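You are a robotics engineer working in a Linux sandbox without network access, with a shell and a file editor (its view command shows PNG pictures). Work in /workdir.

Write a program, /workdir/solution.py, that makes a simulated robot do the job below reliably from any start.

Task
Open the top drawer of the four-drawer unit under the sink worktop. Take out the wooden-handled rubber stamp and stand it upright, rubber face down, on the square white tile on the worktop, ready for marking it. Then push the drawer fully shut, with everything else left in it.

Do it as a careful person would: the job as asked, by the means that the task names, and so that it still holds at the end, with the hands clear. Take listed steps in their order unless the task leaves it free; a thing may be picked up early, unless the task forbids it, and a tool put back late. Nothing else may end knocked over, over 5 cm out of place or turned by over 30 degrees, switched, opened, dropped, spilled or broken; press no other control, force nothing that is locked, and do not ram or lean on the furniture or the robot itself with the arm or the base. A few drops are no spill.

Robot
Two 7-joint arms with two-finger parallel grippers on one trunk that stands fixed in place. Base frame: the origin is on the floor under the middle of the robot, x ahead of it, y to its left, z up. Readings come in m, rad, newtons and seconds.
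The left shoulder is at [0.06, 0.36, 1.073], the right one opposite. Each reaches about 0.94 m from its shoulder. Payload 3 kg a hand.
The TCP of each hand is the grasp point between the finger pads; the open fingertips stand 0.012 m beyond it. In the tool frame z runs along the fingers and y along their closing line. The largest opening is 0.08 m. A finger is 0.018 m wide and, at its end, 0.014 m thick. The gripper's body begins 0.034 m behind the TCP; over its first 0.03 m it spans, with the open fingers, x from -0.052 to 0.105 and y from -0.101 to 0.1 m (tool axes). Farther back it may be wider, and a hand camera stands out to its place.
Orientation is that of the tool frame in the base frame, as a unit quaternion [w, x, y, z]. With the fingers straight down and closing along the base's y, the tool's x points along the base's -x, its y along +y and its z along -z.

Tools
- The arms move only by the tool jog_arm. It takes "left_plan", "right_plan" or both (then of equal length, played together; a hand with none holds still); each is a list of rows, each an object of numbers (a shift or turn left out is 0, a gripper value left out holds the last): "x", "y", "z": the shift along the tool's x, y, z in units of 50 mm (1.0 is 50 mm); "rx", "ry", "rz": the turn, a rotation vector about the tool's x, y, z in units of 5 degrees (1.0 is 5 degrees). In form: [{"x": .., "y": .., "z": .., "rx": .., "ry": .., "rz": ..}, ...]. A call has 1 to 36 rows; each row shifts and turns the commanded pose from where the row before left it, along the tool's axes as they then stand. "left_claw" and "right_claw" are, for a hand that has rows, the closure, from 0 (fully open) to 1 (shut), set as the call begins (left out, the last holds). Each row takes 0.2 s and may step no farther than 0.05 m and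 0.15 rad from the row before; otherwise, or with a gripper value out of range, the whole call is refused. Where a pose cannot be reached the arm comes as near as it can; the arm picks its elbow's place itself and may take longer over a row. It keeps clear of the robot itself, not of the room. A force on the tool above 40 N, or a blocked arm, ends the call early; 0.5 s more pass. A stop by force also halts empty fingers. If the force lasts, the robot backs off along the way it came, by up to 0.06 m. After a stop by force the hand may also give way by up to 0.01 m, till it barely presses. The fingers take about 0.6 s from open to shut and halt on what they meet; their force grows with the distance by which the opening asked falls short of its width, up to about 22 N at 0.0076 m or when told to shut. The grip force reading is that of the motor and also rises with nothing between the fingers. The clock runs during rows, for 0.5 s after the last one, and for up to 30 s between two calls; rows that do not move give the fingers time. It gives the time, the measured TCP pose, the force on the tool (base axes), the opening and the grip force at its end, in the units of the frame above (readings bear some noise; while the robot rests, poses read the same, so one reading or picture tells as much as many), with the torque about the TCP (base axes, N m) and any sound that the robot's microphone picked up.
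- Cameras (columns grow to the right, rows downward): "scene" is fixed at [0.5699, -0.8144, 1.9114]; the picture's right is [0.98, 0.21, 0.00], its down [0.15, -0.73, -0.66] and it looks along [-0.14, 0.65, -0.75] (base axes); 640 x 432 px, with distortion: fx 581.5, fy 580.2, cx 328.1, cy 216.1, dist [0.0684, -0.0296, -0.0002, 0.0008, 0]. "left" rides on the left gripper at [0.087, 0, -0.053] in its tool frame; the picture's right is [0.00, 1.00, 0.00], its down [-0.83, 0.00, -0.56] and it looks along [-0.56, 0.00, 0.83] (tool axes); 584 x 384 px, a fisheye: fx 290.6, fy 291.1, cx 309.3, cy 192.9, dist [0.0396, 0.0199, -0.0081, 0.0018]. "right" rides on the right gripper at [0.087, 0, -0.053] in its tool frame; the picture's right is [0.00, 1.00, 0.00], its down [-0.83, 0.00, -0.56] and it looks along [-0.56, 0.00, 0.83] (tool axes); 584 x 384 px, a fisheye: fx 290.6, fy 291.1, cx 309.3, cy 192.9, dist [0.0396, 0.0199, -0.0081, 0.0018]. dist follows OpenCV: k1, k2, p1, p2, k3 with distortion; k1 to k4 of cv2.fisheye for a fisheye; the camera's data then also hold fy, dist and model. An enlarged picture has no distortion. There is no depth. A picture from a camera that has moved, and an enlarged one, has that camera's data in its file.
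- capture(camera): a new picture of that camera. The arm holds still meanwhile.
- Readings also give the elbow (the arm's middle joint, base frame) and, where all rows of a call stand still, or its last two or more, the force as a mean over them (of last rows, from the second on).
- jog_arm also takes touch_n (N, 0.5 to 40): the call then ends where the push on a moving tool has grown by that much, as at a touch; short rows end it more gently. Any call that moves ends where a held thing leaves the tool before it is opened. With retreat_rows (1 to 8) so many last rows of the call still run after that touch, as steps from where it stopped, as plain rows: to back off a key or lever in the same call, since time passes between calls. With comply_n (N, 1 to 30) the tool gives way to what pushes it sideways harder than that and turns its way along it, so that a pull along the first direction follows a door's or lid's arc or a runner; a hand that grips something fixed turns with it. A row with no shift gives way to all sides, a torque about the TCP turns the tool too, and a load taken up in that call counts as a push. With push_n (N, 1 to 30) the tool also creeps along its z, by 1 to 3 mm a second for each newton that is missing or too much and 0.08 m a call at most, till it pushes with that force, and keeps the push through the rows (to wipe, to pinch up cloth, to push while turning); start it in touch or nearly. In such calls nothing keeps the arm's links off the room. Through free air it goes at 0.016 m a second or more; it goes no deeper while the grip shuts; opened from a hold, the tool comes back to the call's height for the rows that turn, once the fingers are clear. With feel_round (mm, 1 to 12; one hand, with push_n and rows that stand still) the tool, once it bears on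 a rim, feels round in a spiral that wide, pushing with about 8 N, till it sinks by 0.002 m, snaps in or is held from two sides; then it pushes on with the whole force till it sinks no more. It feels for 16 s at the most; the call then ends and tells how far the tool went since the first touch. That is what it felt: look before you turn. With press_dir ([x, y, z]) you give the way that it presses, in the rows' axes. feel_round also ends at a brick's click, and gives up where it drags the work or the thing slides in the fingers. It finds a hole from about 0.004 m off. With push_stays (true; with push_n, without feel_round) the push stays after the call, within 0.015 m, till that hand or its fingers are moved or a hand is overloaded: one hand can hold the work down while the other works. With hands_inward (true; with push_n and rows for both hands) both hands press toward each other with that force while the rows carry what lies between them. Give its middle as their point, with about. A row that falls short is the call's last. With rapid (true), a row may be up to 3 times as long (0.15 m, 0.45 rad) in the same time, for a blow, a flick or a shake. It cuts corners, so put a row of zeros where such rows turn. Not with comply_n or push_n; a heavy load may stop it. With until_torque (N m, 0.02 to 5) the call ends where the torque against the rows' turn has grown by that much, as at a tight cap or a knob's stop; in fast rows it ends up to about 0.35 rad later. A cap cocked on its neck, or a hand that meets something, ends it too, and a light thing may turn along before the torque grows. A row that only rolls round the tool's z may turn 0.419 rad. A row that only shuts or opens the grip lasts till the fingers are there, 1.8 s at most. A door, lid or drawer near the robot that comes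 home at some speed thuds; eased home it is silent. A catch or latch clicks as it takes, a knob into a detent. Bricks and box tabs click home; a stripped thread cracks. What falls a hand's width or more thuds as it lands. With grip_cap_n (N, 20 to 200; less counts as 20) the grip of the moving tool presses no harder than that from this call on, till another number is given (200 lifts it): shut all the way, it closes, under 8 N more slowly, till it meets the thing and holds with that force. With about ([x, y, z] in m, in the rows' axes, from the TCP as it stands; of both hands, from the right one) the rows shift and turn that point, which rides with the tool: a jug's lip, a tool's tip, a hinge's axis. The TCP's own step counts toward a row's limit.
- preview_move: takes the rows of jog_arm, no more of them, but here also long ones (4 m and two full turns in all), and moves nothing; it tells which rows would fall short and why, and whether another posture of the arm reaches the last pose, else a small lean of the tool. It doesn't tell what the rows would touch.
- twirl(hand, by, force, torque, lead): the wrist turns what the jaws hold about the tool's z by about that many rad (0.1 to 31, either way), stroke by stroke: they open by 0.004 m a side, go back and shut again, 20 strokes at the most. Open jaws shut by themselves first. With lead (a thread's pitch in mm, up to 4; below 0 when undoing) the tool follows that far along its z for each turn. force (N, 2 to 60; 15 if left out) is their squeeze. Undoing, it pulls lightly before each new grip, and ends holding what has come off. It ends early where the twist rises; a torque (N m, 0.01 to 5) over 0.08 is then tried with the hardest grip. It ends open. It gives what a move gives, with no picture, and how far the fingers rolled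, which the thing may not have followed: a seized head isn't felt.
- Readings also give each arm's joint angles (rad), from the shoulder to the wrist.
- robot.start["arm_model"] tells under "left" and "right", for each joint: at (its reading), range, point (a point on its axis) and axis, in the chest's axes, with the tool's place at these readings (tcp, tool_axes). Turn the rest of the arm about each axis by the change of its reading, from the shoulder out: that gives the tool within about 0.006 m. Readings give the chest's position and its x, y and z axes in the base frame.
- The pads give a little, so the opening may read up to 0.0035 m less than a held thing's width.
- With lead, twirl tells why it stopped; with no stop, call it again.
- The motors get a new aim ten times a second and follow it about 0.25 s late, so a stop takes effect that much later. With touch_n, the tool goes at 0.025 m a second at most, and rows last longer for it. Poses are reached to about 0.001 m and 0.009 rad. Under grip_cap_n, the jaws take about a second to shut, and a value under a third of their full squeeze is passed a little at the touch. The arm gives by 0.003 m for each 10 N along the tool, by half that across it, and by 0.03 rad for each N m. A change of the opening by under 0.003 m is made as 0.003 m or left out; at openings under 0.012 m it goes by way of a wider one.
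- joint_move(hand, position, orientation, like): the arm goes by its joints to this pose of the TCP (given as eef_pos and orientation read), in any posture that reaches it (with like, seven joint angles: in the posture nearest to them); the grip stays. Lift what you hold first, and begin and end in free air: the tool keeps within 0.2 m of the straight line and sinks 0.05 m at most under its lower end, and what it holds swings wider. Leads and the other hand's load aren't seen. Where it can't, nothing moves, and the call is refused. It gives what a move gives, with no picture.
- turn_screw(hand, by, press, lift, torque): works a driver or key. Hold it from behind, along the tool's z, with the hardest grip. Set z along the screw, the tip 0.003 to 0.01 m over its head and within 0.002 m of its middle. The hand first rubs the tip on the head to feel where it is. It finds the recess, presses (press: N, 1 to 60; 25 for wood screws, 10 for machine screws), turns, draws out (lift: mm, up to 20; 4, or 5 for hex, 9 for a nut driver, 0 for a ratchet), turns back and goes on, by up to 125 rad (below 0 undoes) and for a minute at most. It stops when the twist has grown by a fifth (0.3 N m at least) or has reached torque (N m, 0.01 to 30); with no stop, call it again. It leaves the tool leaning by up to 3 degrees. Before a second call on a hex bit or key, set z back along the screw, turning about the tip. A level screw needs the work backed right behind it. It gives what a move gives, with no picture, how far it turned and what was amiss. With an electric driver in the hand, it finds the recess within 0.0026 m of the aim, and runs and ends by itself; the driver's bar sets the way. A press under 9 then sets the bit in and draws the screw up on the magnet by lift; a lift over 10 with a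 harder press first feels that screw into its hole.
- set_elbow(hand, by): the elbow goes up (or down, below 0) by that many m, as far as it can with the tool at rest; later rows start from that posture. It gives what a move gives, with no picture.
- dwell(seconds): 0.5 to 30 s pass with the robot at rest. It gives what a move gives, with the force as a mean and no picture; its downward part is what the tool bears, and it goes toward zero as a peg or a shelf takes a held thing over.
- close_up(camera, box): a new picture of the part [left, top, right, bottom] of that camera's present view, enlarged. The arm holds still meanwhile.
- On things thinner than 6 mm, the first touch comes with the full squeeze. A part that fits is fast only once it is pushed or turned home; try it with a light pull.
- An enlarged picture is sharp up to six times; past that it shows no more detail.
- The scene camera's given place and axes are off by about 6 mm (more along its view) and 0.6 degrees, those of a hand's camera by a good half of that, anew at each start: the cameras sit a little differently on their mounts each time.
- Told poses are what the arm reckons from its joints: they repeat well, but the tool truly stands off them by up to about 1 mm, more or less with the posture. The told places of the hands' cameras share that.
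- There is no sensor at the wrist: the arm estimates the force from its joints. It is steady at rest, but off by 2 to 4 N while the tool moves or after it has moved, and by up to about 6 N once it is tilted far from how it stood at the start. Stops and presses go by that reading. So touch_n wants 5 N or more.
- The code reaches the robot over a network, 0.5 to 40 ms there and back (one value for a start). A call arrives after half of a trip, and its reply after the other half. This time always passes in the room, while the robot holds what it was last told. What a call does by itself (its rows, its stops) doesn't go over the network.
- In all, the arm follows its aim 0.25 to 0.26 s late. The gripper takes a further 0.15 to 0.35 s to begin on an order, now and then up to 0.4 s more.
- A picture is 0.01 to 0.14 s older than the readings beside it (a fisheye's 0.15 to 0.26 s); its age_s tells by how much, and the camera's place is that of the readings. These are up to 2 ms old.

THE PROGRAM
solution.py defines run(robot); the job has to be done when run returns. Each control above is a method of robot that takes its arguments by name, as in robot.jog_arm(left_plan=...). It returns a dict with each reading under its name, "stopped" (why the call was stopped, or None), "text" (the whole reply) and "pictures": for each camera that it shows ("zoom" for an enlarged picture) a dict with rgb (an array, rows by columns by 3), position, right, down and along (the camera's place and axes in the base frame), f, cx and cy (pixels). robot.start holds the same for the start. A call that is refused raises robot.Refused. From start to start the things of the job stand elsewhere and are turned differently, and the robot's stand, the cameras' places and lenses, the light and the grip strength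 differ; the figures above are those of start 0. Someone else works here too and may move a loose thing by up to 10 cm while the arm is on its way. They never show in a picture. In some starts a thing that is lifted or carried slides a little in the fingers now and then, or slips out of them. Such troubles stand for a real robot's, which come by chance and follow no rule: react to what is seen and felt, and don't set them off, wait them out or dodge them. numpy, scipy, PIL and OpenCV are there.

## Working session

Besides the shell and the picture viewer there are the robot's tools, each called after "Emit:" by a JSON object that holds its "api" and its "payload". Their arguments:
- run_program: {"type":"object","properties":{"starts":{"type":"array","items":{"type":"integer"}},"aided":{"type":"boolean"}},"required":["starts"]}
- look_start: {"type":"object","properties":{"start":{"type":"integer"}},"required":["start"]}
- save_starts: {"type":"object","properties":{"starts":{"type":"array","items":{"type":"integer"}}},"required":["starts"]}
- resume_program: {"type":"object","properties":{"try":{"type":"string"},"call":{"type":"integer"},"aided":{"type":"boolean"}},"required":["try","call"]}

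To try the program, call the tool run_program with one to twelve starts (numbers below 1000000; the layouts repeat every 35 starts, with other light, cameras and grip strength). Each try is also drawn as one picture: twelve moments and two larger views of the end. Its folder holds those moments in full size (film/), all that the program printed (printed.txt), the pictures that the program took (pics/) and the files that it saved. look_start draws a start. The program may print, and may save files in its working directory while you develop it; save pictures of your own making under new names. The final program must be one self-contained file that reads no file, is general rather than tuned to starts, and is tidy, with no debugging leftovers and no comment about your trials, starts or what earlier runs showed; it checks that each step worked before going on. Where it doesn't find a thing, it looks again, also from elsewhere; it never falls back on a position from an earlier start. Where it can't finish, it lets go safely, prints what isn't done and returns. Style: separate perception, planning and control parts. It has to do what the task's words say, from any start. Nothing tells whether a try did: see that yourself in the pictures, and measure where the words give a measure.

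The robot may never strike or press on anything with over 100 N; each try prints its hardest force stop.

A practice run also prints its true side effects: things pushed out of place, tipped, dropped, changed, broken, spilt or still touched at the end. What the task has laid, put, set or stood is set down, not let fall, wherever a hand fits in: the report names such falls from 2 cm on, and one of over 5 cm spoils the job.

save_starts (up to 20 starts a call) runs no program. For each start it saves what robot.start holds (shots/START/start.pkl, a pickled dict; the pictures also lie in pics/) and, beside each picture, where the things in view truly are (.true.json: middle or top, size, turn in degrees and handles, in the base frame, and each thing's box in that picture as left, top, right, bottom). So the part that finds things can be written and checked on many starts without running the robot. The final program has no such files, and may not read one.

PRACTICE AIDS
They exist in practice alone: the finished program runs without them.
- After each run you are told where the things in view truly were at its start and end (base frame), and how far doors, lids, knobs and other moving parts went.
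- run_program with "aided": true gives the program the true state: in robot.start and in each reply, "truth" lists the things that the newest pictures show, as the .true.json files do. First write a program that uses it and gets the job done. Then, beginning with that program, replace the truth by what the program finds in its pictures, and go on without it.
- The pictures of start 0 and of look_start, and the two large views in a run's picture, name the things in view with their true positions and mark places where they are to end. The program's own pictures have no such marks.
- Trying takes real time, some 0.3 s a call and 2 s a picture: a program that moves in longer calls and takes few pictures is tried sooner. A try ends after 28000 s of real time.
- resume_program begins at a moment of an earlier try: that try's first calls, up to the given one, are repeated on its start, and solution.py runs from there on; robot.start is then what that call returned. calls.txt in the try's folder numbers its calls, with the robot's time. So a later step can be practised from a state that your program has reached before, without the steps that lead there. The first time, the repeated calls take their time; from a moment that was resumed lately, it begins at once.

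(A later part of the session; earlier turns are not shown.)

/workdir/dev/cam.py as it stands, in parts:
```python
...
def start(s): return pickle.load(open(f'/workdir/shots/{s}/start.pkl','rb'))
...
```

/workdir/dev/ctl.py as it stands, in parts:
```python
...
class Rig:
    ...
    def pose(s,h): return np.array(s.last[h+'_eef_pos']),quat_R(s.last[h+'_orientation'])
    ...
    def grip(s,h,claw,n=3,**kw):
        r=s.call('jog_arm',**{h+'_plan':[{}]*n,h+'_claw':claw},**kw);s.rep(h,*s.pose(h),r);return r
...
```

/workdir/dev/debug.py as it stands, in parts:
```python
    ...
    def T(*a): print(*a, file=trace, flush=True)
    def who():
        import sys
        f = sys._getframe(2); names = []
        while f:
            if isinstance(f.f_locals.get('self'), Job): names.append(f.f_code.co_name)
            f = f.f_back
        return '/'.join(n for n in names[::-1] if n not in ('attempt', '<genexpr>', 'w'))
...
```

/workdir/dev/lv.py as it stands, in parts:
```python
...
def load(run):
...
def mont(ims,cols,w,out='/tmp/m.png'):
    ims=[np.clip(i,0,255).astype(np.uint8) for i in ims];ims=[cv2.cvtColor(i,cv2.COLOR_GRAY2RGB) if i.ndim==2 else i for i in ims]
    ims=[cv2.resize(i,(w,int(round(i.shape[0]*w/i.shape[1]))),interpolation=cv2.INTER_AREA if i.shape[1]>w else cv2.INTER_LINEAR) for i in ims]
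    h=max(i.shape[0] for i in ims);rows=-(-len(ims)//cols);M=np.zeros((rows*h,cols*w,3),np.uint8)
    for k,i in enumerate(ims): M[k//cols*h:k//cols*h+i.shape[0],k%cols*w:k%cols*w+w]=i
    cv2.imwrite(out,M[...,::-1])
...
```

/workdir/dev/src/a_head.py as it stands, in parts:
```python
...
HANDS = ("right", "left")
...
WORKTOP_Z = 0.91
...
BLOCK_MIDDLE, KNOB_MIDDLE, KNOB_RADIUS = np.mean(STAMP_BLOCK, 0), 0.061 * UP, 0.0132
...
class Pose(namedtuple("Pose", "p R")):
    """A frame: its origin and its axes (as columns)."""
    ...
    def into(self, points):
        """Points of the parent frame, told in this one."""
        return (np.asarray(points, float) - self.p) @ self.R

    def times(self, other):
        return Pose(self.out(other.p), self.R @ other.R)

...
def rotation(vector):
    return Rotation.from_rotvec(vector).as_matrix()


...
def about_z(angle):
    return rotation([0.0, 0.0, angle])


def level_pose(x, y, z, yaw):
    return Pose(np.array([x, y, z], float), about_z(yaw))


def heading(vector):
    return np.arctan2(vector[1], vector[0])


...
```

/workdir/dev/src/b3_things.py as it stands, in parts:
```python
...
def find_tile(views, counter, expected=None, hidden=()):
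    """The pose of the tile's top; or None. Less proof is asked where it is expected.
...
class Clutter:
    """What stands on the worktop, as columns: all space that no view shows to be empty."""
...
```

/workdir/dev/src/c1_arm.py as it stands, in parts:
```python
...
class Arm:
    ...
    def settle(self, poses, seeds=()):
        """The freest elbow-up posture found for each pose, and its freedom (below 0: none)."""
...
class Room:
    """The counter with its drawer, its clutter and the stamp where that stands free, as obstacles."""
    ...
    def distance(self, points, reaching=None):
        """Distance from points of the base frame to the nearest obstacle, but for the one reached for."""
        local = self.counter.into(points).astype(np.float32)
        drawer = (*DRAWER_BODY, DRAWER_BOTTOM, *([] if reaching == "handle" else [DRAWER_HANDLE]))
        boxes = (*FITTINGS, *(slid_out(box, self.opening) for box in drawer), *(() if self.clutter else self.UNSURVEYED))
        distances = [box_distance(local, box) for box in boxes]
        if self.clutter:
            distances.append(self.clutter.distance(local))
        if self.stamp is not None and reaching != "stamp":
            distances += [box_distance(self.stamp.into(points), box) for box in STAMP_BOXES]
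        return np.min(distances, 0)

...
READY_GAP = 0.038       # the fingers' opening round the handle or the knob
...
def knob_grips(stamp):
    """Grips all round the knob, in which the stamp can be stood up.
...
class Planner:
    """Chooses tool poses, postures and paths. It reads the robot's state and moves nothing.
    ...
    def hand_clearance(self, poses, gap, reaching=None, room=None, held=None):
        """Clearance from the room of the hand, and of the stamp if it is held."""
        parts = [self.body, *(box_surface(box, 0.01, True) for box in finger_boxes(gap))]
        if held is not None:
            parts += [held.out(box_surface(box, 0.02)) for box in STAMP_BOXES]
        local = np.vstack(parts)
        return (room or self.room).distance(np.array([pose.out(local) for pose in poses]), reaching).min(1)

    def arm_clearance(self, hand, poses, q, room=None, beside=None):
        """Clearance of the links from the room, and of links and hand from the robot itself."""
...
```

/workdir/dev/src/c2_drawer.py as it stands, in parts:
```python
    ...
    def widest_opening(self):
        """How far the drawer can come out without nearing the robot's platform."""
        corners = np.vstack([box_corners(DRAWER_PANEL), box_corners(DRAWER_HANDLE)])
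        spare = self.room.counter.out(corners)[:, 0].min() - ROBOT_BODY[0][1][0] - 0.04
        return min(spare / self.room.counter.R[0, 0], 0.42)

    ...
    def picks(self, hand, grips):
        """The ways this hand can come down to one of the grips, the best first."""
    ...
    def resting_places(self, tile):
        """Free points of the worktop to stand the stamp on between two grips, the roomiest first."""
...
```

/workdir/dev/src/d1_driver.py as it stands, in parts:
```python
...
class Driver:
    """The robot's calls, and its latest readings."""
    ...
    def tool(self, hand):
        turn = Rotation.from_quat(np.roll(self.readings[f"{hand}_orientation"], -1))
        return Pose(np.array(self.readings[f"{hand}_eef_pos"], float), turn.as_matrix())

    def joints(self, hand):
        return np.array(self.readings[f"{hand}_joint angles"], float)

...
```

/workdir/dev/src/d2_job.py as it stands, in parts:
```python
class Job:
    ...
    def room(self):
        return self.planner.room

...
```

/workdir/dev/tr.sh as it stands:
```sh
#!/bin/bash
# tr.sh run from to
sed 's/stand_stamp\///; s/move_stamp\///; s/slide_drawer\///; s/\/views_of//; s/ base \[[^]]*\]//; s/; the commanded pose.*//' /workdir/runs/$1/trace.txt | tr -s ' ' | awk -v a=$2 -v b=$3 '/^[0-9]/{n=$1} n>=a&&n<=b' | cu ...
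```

```bash
cd /workdir/dev && ./tr.sh 018_start0 228 300 170 | grep -v preview_move.*ok | head -90
```

```text
228 638 joint_move l locate_stamp/search_views/aim/go/travel [ 0.037 -0.022 1.164] g0.0777 F [-0.9 0.4 -1. ] 
230 638 close_up l locate_stamp/search_views [ 0.037 -0.022 1.164] g0.0777 F [-0.9 0.4 -1. ] view 46
 spot_stamp [ 0.129 -0.063 0.91 ] yaw 175.4 up 1.00 0.96 
231 646 joint_move l locate_stamp/aim/go/travel [ 0.08 -0.114 1.1 ] g0.0777 F [-0.3 1.3 -0.3] 
233 646 close_up l locate_stamp [ 0.08 -0.114 1.101] g0.0777 F [-0.3 1.3 -0.3] view 47
 measure_stamp [ 0.127 -0.063 0.91 ] yaw 176.0 up 1.00 0.9553583871253056
 find_tile [ 0.061 -0.112 0.917] yaw 56.7 up 1.00 0.9626546
234 663 joint_move l go/travel [ 0.127 -0.063 1.073] g0.0777 F [ 0.2 0.6 -1.1] 
 pick left (0.0, 0.0, 0.002) 0.10 room 51.0
236 664 jog_arm l take_stamp [ 0.127 -0.063 1.044] g0.0777 F [ 0.1 0.4 -0.2] 
238 665 close_up l take_stamp [ 0.127 -0.063 1.043] g0.0777 F [ 2. 1.3 -0.5] view 48
 check_stamp [ 0.126 -0.062 0.91 ] yaw 176.3 up 1.00 [0.957 0.002 0.002]
239 666 jog_arm l take_stamp [ 0.127 -0.062 1.043] g0.0378 F [ 2. 1.4 -0.6] 
240 668 jog_arm l take_stamp [ 0.126 -0.062 1.007] g0.0378 F [ 1.4 0.9 -0.3] 
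241 670 jog_arm l take_stamp [ 0.126 -0.062 0.973] g0.0378 F [1.3 0.4 0.4] 
242 672 jog_arm l take_stamp [ 0.126 -0.062 0.973] g0.0258 F [1.3 0.4 0.3] 
243 673 jog_arm l take_stamp/lead [ 0.127 -0.063 1.073] g0.0258 F [-0. 0.3 -0.5] 
245 674 close_up l deliver/look_at_grip [ 0.127 -0.063 1.073] g0.0258 F [-0.3 0.4 -0.5] view 49
 check_held same [0.918 0.962 2.541]
247 678 jog_arm l deliver/carry/lead [ 0.062 -0.111 1.05 ] g0.0258 F [-0.2 0.2 -2.9] 
249 679 close_up l deliver/follow_tile/look_at_grip [ 0.062 -0.111 1.05 ] g0.0258 F [-0.4 0.2 -2.7] view 50
 check_held same [0.893 0.957 3.97 ]
 find_tile [ 0.06 -0.113 0.917] yaw 58.7 up 1.00 0.63800466
250 682 jog_arm l set_down [ 0.061 -0.111 1. ] g0.0258 F [-0.6 0.9 -0.3] 
251 686 jog_arm l set_down [ 0.061 -0.111 0.98 ] g0.0258 F [ 1.1 0.6 -0.1] stopped in row 21 (left hand): the force on the tool changed by as much as was asked
252 688 jog_arm l let_go [ 0.061 -0.111 0.98 ] g0.0378 F [ 0.9 0.6 -0.3] 
253 689 jog_arm l let_go [ 0.062 -0.11 1.01 ] g0.0378 F [-0.1 0.1 -1.5] 
254 690 jog_arm l let_go [ 0.061 -0.111 1.048] g0.0378 F [ 1. 0.7 -0.6] 
255 697 joint_move l locate_stamp/search_views/aim/go/travel [-0.032 -0.111 1.164] g0.0378 F [-0.8 -0.7 -1.7] 
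256 698 jog_arm l locate_stamp/search_views [-0.032 -0.111 1.164] g0.0798 F [-0.9 -0.6 -1.7] 
258 699 close_up l locate_stamp/search_views [-0.032 -0.111 1.164] g0.0798 F [-0.8 -0.7 -1.7] view 51
 spot_stamp [ 0.063 -0.111 0.917] yaw 174.8 up 1.00 0.96 
259 706 joint_move l locate_stamp/aim/go/travel [ 0.014 -0.162 1.107] g0.0798 F [ 0.9 1.3 -1.5] 
261 708 close_up l locate_stamp [ 0.014 -0.162 1.107] g0.0798 F [ 0.9 1.5 -1.5] view 52
 measure_stamp [ 0.062 -0.111 0.917] yaw 173.7 up 1.00 0.9540721317490932
 find_tile [ 0.061 -0.112 0.917] yaw 56.7 up 1.00 0.8423035
262 710 joint_move l shut_drawer/measure_opening/aim/go/park/travel [-0.007 -0.141 1.227] g0.0798 F [ 1. 0.4 -1.4] 
263 714 joint_move l shut_drawer/measure_opening/aim/go/park/travel [0.124 0.572 1.413] g0.0798 F [-0.2 0.4 -0.9] 
264 715 joint_move l shut_drawer/measure_opening/aim/go/park/travel [0.146 0.551 1.293] g0.0798 F [0.6 0.5 0. ] 
265 718 joint_move r shut_drawer/measure_opening/aim/go/travel [-0.284 -0. 1.075] g0.0800 F [ 1.1 -0.5 -1. ] 
267 720 close_up r shut_drawer/measure_opening [-0.284 -0. 1.075] g0.0800 F [ 0.9 -0.6 -1. ] view 53
 find_opening 0.2989 0.19189924
268 723 joint_move r shut_drawer/go/park/travel [-0.694 -0.297 1.292] g0.0800 F [ 2.3 -0.8 -0.5] 
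269 725 joint_move l shut_drawer/go/travel [0.124 0.572 1.414] g0.0798 F [ 0.4 -0.7 -2.4] 
270 728 joint_move l shut_drawer/go/travel [0.137 0.146 1.234] g0.0798 F [ 0.8 0.8 -1.4] 
271 731 joint_move l shut_drawer/go/travel [-0.324 -0.045 0.942] g0.0798 F [0.9 0.6 0.2] 
273 733 jog_arm l shut_drawer/slide_drawer [-0.324 -0.045 0.942] g0.0376 F [ 1.5 1.3 -0.9] 
274 734 jog_arm l shut_drawer/slide_drawer [-0.327 -0.045 0.833] g0.0376 F [0.3 0.7 0.1] 
 hold ('left', -1, 0.0, -0.045, 0.8) True
275 735 jog_arm l shut_drawer/take_handle [-0.3 -0.045 0.807] g0.0376 F [-0.3 1. -0.8] 
276 737 jog_arm l shut_drawer/take_handle [-0.3 -0.045 0.807] g0.0118 F [ 0.3 1. -0.3] 
277 741 jog_arm l shut_drawer/slide_leg/slide [-0.094 -0.044 0.807] g0.0118 F [-2.8 2.9 -1.7] 
 hold ('left', -1, 0.0, -0.045, 0.8) False
278 742 jog_arm l shut_drawer/take_handle [-0.093 -0.044 0.807] g0.0378 F [-1.7 0.4 -1.5] 
279 745 jog_arm l shut_drawer/take_handle [-0.096 -0.045 0.806] g0.0378 F [-0. 1. 0.5] 
280 746 jog_arm l shut_drawer/take_handle [-0.096 -0.045 0.805] g0.0118 F [-0.6 0.4 -0.1] 
281 748 jog_arm l shut_drawer/slide_leg/slide [-0.034 -0.045 0.805] g0.0118 F [-5.1 -1.6 -0.4] 
282 752 jog_arm l shut_drawer/slide_leg/slide [-0.003 -0.045 0.805] g0.0118 F [-1.4 0.3 -0.5] stopped in row 13 (left hand): the force on the tool changed by as much as w
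283 753 jog_arm l shut_drawer/slide_drawer [-0.003 -0.045 0.806] g0.0378 F [-0.4 -0.1 0.1] 
284 755 jog_arm l shut_drawer/slide_drawer [-0.068 -0.046 0.811] g0.0378 F [ 0.4 0. -0.2] 
285 757 jog_arm l shut_drawer/slide_drawer [-0.068 -0.044 1.01 ] g0.0378 F [-0.8 0.6 -1.6] 
286 760 joint_move l shut_drawer/measure_opening/aim/go/travel [-0.044 0.028 0.985] g0.0378 F [-0.4 -0.7 -2.1] 
287 763 joint_move l shut_drawer/measure_opening/aim/go/travel [-0.054 -0. 1.07 ] g0.0378 F [-0.6 -0.6 -2.1] 
288 765 jog_arm l shut_drawer/measure_opening [-0.054 -0. 1.07 ] g0.0798 F [-0.7 -0.7 -2.1] 
290 766 close_up l shut_drawer/measure_opening [-0.054 -0. 1.07 ] g0.0798 F [-0.6 -0.7 -2.1] view 54
 find_opening -0.0002 0.19315119
291 768 joint_move l locate_stamp/search_views/aim/go/travel [-0.03 -0.111 1.164] g0.0798 F [-0.1 0.6 -0.2] 
293 770 close_up l locate_stamp/search_views [-0.03 -0.111 1.164] g0.0798 F [-0.7 0.4 -0.6] view 55
 spot_stamp [ 0.063 -0.111 0.917] yaw 178.4 up 1.00 0.97 
294 776 joint_move l locate_stamp/aim/go/travel [ 0.015 -0.161 1.107] g0.0798 F [ 0.4 1. -2.3] 
296 778 close_up l locate_stamp [ 0.015 -0.161 1.107] g0.0798 F [ 0.5 1.1 -2.4] view 56
 measure_stamp [ 0.062 -0.111 0.917] yaw 173.3 up 1.00 0.9500663169182316
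 find_tile [ 0.061 -0.112 0.917] yaw 56.7 up 1.00 0.8251158
297 780 joint_move l rest/park/travel [-0.007 -0.14 1.227] g0.0798 F [ 1.1 0.2 -1.5] 
298 784 joint_move l rest/park/travel [0.124 0.572 1.413] g0.0798 F [-0.6 0.1 -1.2] 
299 785 joint_move l rest/park/travel [0.146 0.551 1.293] g0.0798 F [ 0.7 0.3 -0.9] 
cpu 192 {'right': array([-0.003, 0.002, -0.003, -0.003, -0.002, 0.001]), 'left': array([-0.001, -0.002, 0.003, -0.001, -0.001, -0.001])}
```

View /workdir/runs/018_start0/film.png

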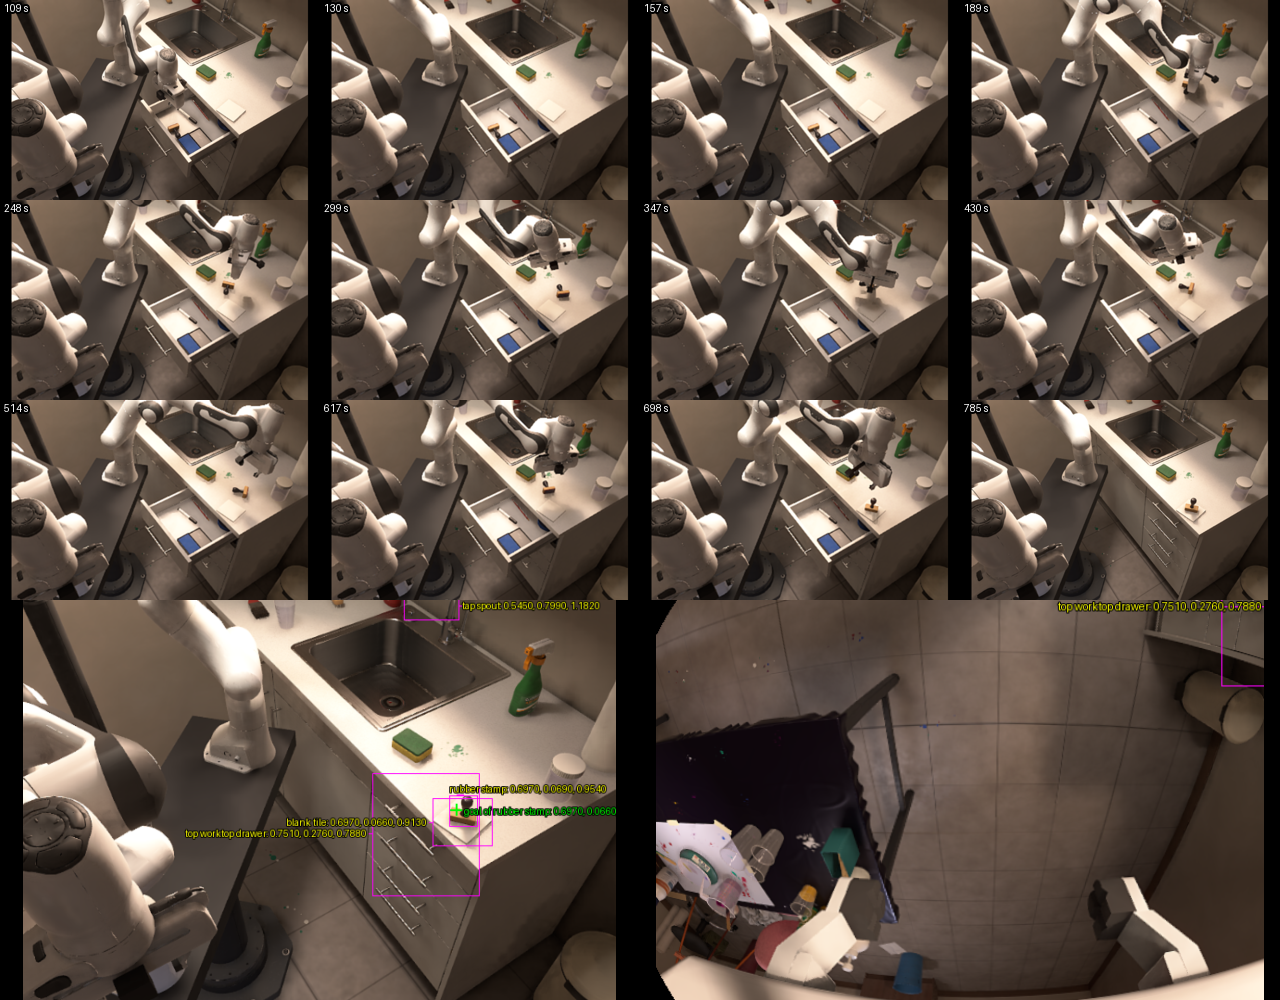

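```bash
cd /workdir/dev && cat t22.py | head -20; cat > mk_rooms.py <<'EOF'
from lv import *
import glob,os
out={}
for d in sorted(glob.glob('/workdir/runs/01[3457]_start*')):
    run=os.path.basename(d);s=int(run.split('start')[1])
    L=load(run);V=[v for v in L['views'] if v.who.startswith('survey')][2:8]
    c=L['counter'];T=L['T']['blank tile'];tile=find_tile(V,c)
    if tile is None: print(run,'no tile');continue
    cl=Clutter(V,c,tile);out[s]=dict(counter=tuple(c),tile=tuple(tile),low=cl.low,distances=cl.distances.astype(np.float32),run=run)
    print(run,c.into(tile.p),flush=True)
pickle.dump(out,open('rooms.pkl','wb'))
EOF
python3 mk_rooms.py | wc -l
cat > pw.py <<'EOF'
# planner workbench
from lv import *
ROOMS=pickle.load(open('/workdir/dev/rooms.pkl','rb'))
class Fake:
    def __init__(s,st): s.start=st
def put(d,h,t):
    d.readings[h+'_eef_pos']=t.pose.p;d.readings[h+'_orientation']=np.roll(Rotation.from_matrix(t.pose.R).as_quat(),1);d.readings[h+'_joint angles']=t.q
def setup(s,opening=0.3):
    st=start(s);d=Driver(Fake(st));pl=Planner(st,d);r=ROOMS[s]
    cl=Clutter.__new__(Clutter);cl.low=r['low'];cl.distances=r['distances']
    pl.room=Room(Pose(*r['counter']),0.0,cl);pl.room.opening=min(opening,pl.widest_opening())
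    for h in HANDS: put(d,h,pl.parked[h])
    return d,pl,Pose(*r['tile'])
def lying(counter,x,y,yaw,level,side=1):
    """block middle over x,y of the counter frame; yaw: where the knob points (counter frame)"""
    R=about_z(yaw+np.pi/2*side)@rotation([np.pi/2*side,0,0])
    return counter.times(Pose(np.array([x,y,level+.015])-R@BLOCK_MIDDLE,R))
EOF
cat > t40.py <<'EOF'
from pw import *
d,pl,tile=setup(0);c=pl.room.counter
print(np.degrees(heading(c.R[:,0])), c.p, [c.into(a.shoulder) for a in pl.arms.values()])
for goal in [tile.p]+pl.resting_places(tile)[:3]:
  for h in HANDS:
    P=pl.picks(h,list(knob_grips(level_pose(*goal,0))))
    print(c.into(goal),h,sorted({(p.grip.style) for p in P if p.grip.style[0]<-.5}))
for yaw in range(0,360,30):
    st=lying(c,.15,-.02,np.radians(yaw),WORKTOP_Z)
    print(yaw,np.degrees(heading(c.R.T@st.R[:,2])).round(),[(h,sorted({p.grip.style for p in pl.picks(h,list(knob_grips(st)))})) for h in HANDS])
EOF
python3 t40.py
```

```text
from lv import *
def cases(runs):
    for run in runs:
        L=load(run);V=L['views'];t=L['T']['blank tile'];tile=level_pose(*t['centre'][:2],TILE_Z,np.radians(t['yaw']))
        yield run[4:]+' S',L,V[2:8],tile,None
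        for k,v in enumerate(V[:30]):
            if v.who.endswith('deliver'): yield run[4:]+' H%d'%k,L,[v],tile,v.stamp
            if 'locate_stamp' in v.who and 'locate_stamp' in V[k-1].who and v.stamp is not None and abs(v.stamp.p[2]-TILE_Z)<.005 and 'locate_stamp' not in V[k-2].who:
                yield run[4:]+' P%d'%k,L,V[k-1:k+1],tile,v.stamp
RUNS=[p.split('/')[-2] for p in sorted(glob.glob('/workdir/runs/01[4-9]_*/log.pkl'))]
if __name__=='__main__':
    ims=[]
    for name,L,views,tile,stamp in cases(RUNS):
        if ' H' not in name: continue
        g=Grid(tile,(-.13,.13),(-.13,.13),0,0.001);col,seen=views[0].sample(g.points(),[(stamp,b) for b in STAMP_BOXES])
        a=np.clip(col*(.45+.55*seen[...,None]),0,255).astype(np.uint8);cv2.putText(a,name,(2,12),0,.4,(0,255,0));ims.append(a)
    mont(ims,6,260)
32
44.7428170974981 [0.5745 0.103  0.    ] [array([-0.6914,  0.0332,  1.073 ]), array([-0.1846,  0.5446,  1.073 ])]
[ 0.0609 -0.1115  0.917 ] right [(-1.2, 0.0, 0.002), (-1.2, 0.0, 0.005), (-1.0, 0.0, 0.002), (-1.0, 0.0, 0.005), (-0.8, 0.0, 0.002), (-0.8, 0.0, 0.005), (-0.6, 0.0, 0.002), (-0.6, 0.0, 0.005)]
[ 0.0609 -0.1115  0.917 ] left [(-1.2, 0.0, 0.002), (-1.2, 0.0, 0.005), (-1.0, 0.0, 0.002), (-1.0, 0.0, 0.005), (-0.8, 0.0, 0.002), (-0.8, 0.0, 0.005), (-0.6, 0.0, 0.002), (-0.6, 0.0, 0.005)]
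[0.14  0.007 0.91 ] right [(-1.2, 0.0, 0.002), (-1.2, 0.0, 0.005), (-1.0, 0.0, 0.002), (-1.0, 0.0, 0.005), (-0.8, 0.0, 0.002), (-0.8, 0.0, 0.005), (-0.6, 0.0, 0.002), (-0.6, 0.0, 0.005)]
[0.14  0.007 0.91 ] left [(-1.2, 0.0, 0.002), (-1.2, 0.0, 0.005), (-1.0, 0.0, 0.002), (-1.0, 0.0, 0.005), (-0.8, 0.0, 0.002), (-0.8, 0.0, 0.005), (-0.6, 0.0, 0.002), (-0.6, 0.0, 0.005)]
[ 0.18  -0.053  0.91 ] right [(-1.2, 0.0, 0.002), (-1.2, 0.0, 0.005), (-1.0, 0.0, 0.002), (-1.0, 0.0, 0.005), (-0.8, 0.0, 0.002), (-0.8, 0.0, 0.005), (-0.6, 0.0, 0.002), (-0.6, 0.0, 0.005)]
[ 0.18  -0.053  0.91 ] left [(-1.2, 0.0, 0.002), (-1.2, 0.0, 0.005), (-1.0, 0.0, 0.002), (-1.0, 0.0, 0.005), (-0.8, 0.0, 0.002), (-0.8, 0.0, 0.005), (-0.6, 0.0, 0.002), (-0.6, 0.0, 0.005)]
[ 0.18  -0.153  0.91 ] right [(-1.2, 0.0, 0.002), (-1.2, 0.0, 0.005), (-1.0, 0.0, 0.002), (-1.0, 0.0, 0.005), (-0.8, 0.0, 0.002), (-0.8, 0.0, 0.005), (-0.6, 0.0, 0.002), (-0.6, 0.0, 0.005)]
[ 0.18  -0.153  0.91 ] left [(-1.2, 0.0, 0.002), (-1.2, 0.0, 0.005), (-1.0, 0.0, 0.002), (-1.0, 0.0, 0.005), (-0.8, 0.0, 0.002), (-0.8, 0.0, 0.005), (-0.6, 0.0, 0.002), (-0.6, 0.0, 0.005)]
0 -0.0 [('right', []), ('left', [])]
30 30.0 [('right', []), ('left', [])]
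60 60.0 [('right', []), ('left', [])]
90 90.0 [('right', []), ('left', [])]
120 120.0 [('right', []), ('left', [])]
150 150.0 [('right', []), ('left', [])]
180 180.0 [('right', []), ('left', [])]
210 -150.0 [('right', [(-1.2, 0.0, 0.005)]), ('left', [(-1.2, 0.0, 0.005)])]
240 -120.0 [('right', []), ('left', [])]
270 -90.0 [('right', []), ('left', [(-1.2, 0.0, 0.005)])]
300 -60.0 [('right', []), ('left', [])]
330 -30.0 [('right', []), ('left', [])]
```

```bash
cd /workdir/dev && cat > t41.py <<'EOF'
from pw import *
d,pl,tile=setup(0);c=pl.room.counter
for yaw in range(0,360,30):
    st=lying(c,.15,-.02,np.radians(yaw),WORKTOP_Z)
    G=[g for g in knob_grips(st) if g.style==(-1.2,0,.005)]
    cl=pl.hand_clearance([g.pose for g in G],READY_GAP,'stamp');g=G[cl.argmax()]
    o=[]
    for h in HANDS:
        q,f=pl.arms[h].settle([g.pose]);o+=[h,f,pl.arm_clearance(h,[g.pose],q)]
    print(yaw,len(G),cl.max(),*o)
EOF
python3 t41.py
```

```text
0 5 0.0016022883 right [-1.] [0.2691] left [0.903] [0.0568]
30 5 -0.0020239558 right [-1.] [0.2691] left [1.0484] [0.0738]
60 5 -0.0058224937 right [-1.] [0.2691] left [1.1975] [0.052]
90 5 -0.01 right [0.323] [-0.0066] left [0.6697] [-0.0231]
120 5 -0.009298772 right [0.906] [0.0231] left [0.8389] [0.0094]
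150 5 -0.0058224937 right [0.9728] [0.0752] left [0.9861] [0.0564]
180 5 0.0038287165 right [0.9735] [0.0845] left [0.5929] [0.053]
210 5 0.0048521617 right [0.8317] [0.1021] left [0.3342] [0.0996]
240 5 0.0048521617 right [0.3323] [0.1021] left [0.1296] [0.1021]
270 5 0.0048521617 right [-1.] [0.2691] left [0.2403] [0.0721]
300 5 0.0048521617 right [-1.] [0.2691] left [0.3989] [0.0062]
330 5 0.0007925648 right [-1.] [0.2691] left [0.575] [-0.0015]
```

```bash
cd /workdir/dev && cat > t42.py <<'EOF'
from pw import *
ims=[]
for s in sorted(ROOMS)[:32]:
    r=ROOMS[s];H=(r['distances']==0).sum(2)*.01
    im=cv2.applyColorMap(np.clip(H/.16*255,0,255).astype(np.uint8),cv2.COLORMAP_JET)[...,::-1].copy()
    im=im[18:,18:72];im=cv2.resize(im[::-1,::-1],None,fx=3,fy=3,interpolation=0)
    c=Pose(*r['counter']);t=Pose(*r['tile']);P=c.into(t.out(np.array([[1,1,0],[1,-1,0],[-1,-1,0],[-1,1,0]])*.05))
    ij=(P[:,:2]-r['low'][:2])/.01-18;px=np.c_[(54-1-ij[:,1])*3,(66-1-ij[:,0])*3].astype(np.int32)
    cv2.polylines(im,[px],True,(255,255,255));cv2.putText(im,str(s),(2,12),0,.4,(255,255,255));ims.append(im)
mont(ims,8,162)
EOF
python3 t42.py
```

```text
(no output)
```

View /tmp/m.png

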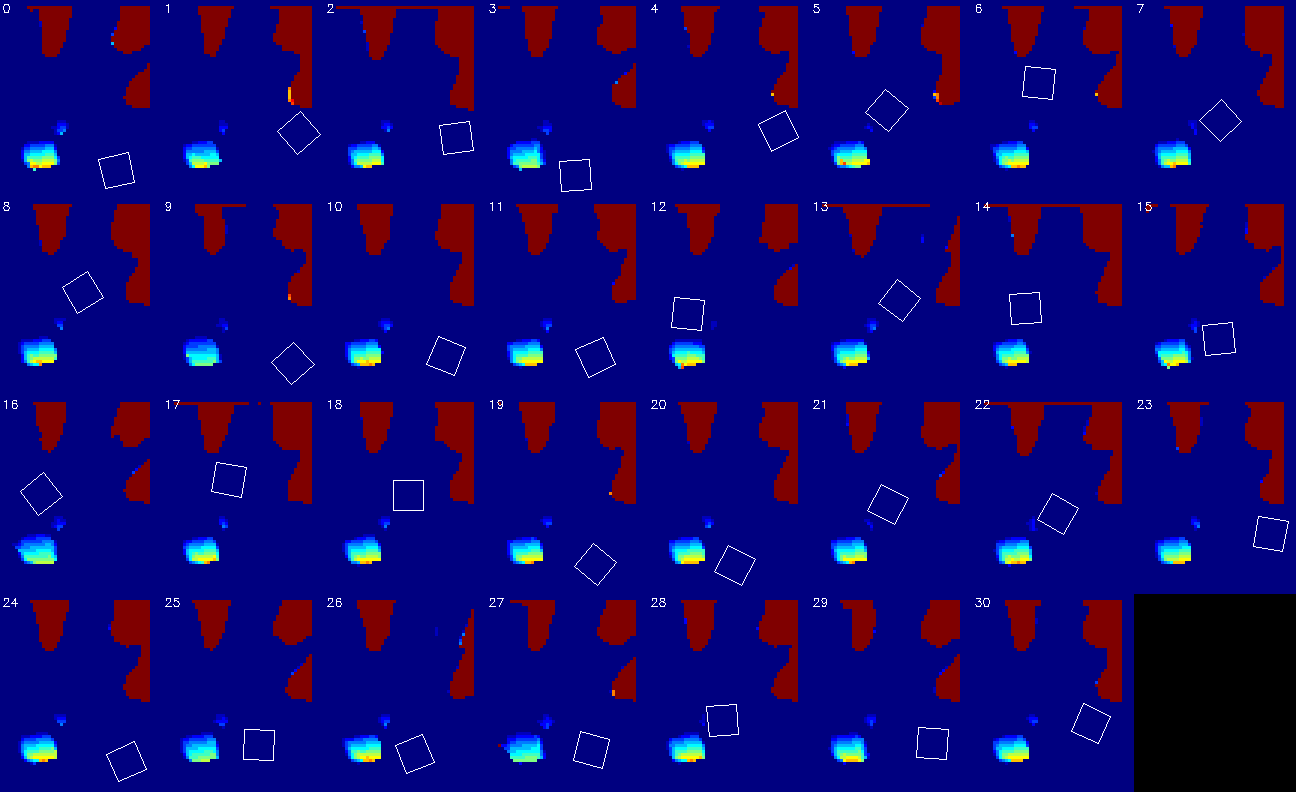

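```bash
cd /workdir/dev
cat > t43.py <<'EOF'
from lv import *
L=load('018_start0');c=L['counter']
for k,v in enumerate(L['views']):
    t=[x for x in (v.truth or []) if 'stamp' in str(x.get('name',''))] if isinstance(v.truth,list) else (v.truth or {}).get('rubber stamp')
    if k in(1,8,15,22,34,41,46): print(k,t)
EOF
python3 t43.py; python3 lv.py 4 320 018_start0:1,2,3,4,15,16,26,31
```

```text
1 [{'name': 'rubber stamp', 'centre': [0.449, -0.021, 0.782], 'size': [0.06, 0.03, 0.074], 'yaw': 37.0, 'tilt': 92, 'foot_top_z': [0.766, 0.798]}]
8 [{'name': 'rubber stamp', 'centre': [0.669, 0.2, 0.924], 'size': [0.06, 0.03, 0.074], 'yaw': -8.0, 'tilt': 92, 'foot_top_z': [0.908, 0.941]}]
15 [{'name': 'rubber stamp', 'centre': [0.738, 0.201, 0.924], 'size': [0.06, 0.03, 0.074], 'yaw': -159.0, 'tilt': 92, 'foot_top_z': [0.908, 0.941]}]
22 [{'name': 'rubber stamp', 'centre': [0.662, 0.208, 0.924], 'size': [0.06, 0.03, 0.074], 'yaw': -98.0, 'tilt': 92, 'foot_top_z': [0.908, 0.941]}]
34 [{'name': 'rubber stamp', 'centre': [0.732, 0.196, 0.924], 'size': [0.06, 0.03, 0.074], 'yaw': -97.0, 'tilt': 92, 'foot_top_z': [0.908, 0.941]}]
41 [{'name': 'rubber stamp', 'centre': [0.667, 0.214, 0.924], 'size': [0.06, 0.03, 0.074], 'yaw': -156.0, 'tilt': 92, 'foot_top_z': [0.908, 0.941]}]
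46 [{'name': 'rubber stamp', 'centre': [0.709, 0.149, 0.947], 'size': [0.06, 0.03, 0.074], 'yaw': 175.0, 'tilt': 0, 'foot_top_z': [0.91, 0.984]}]
```

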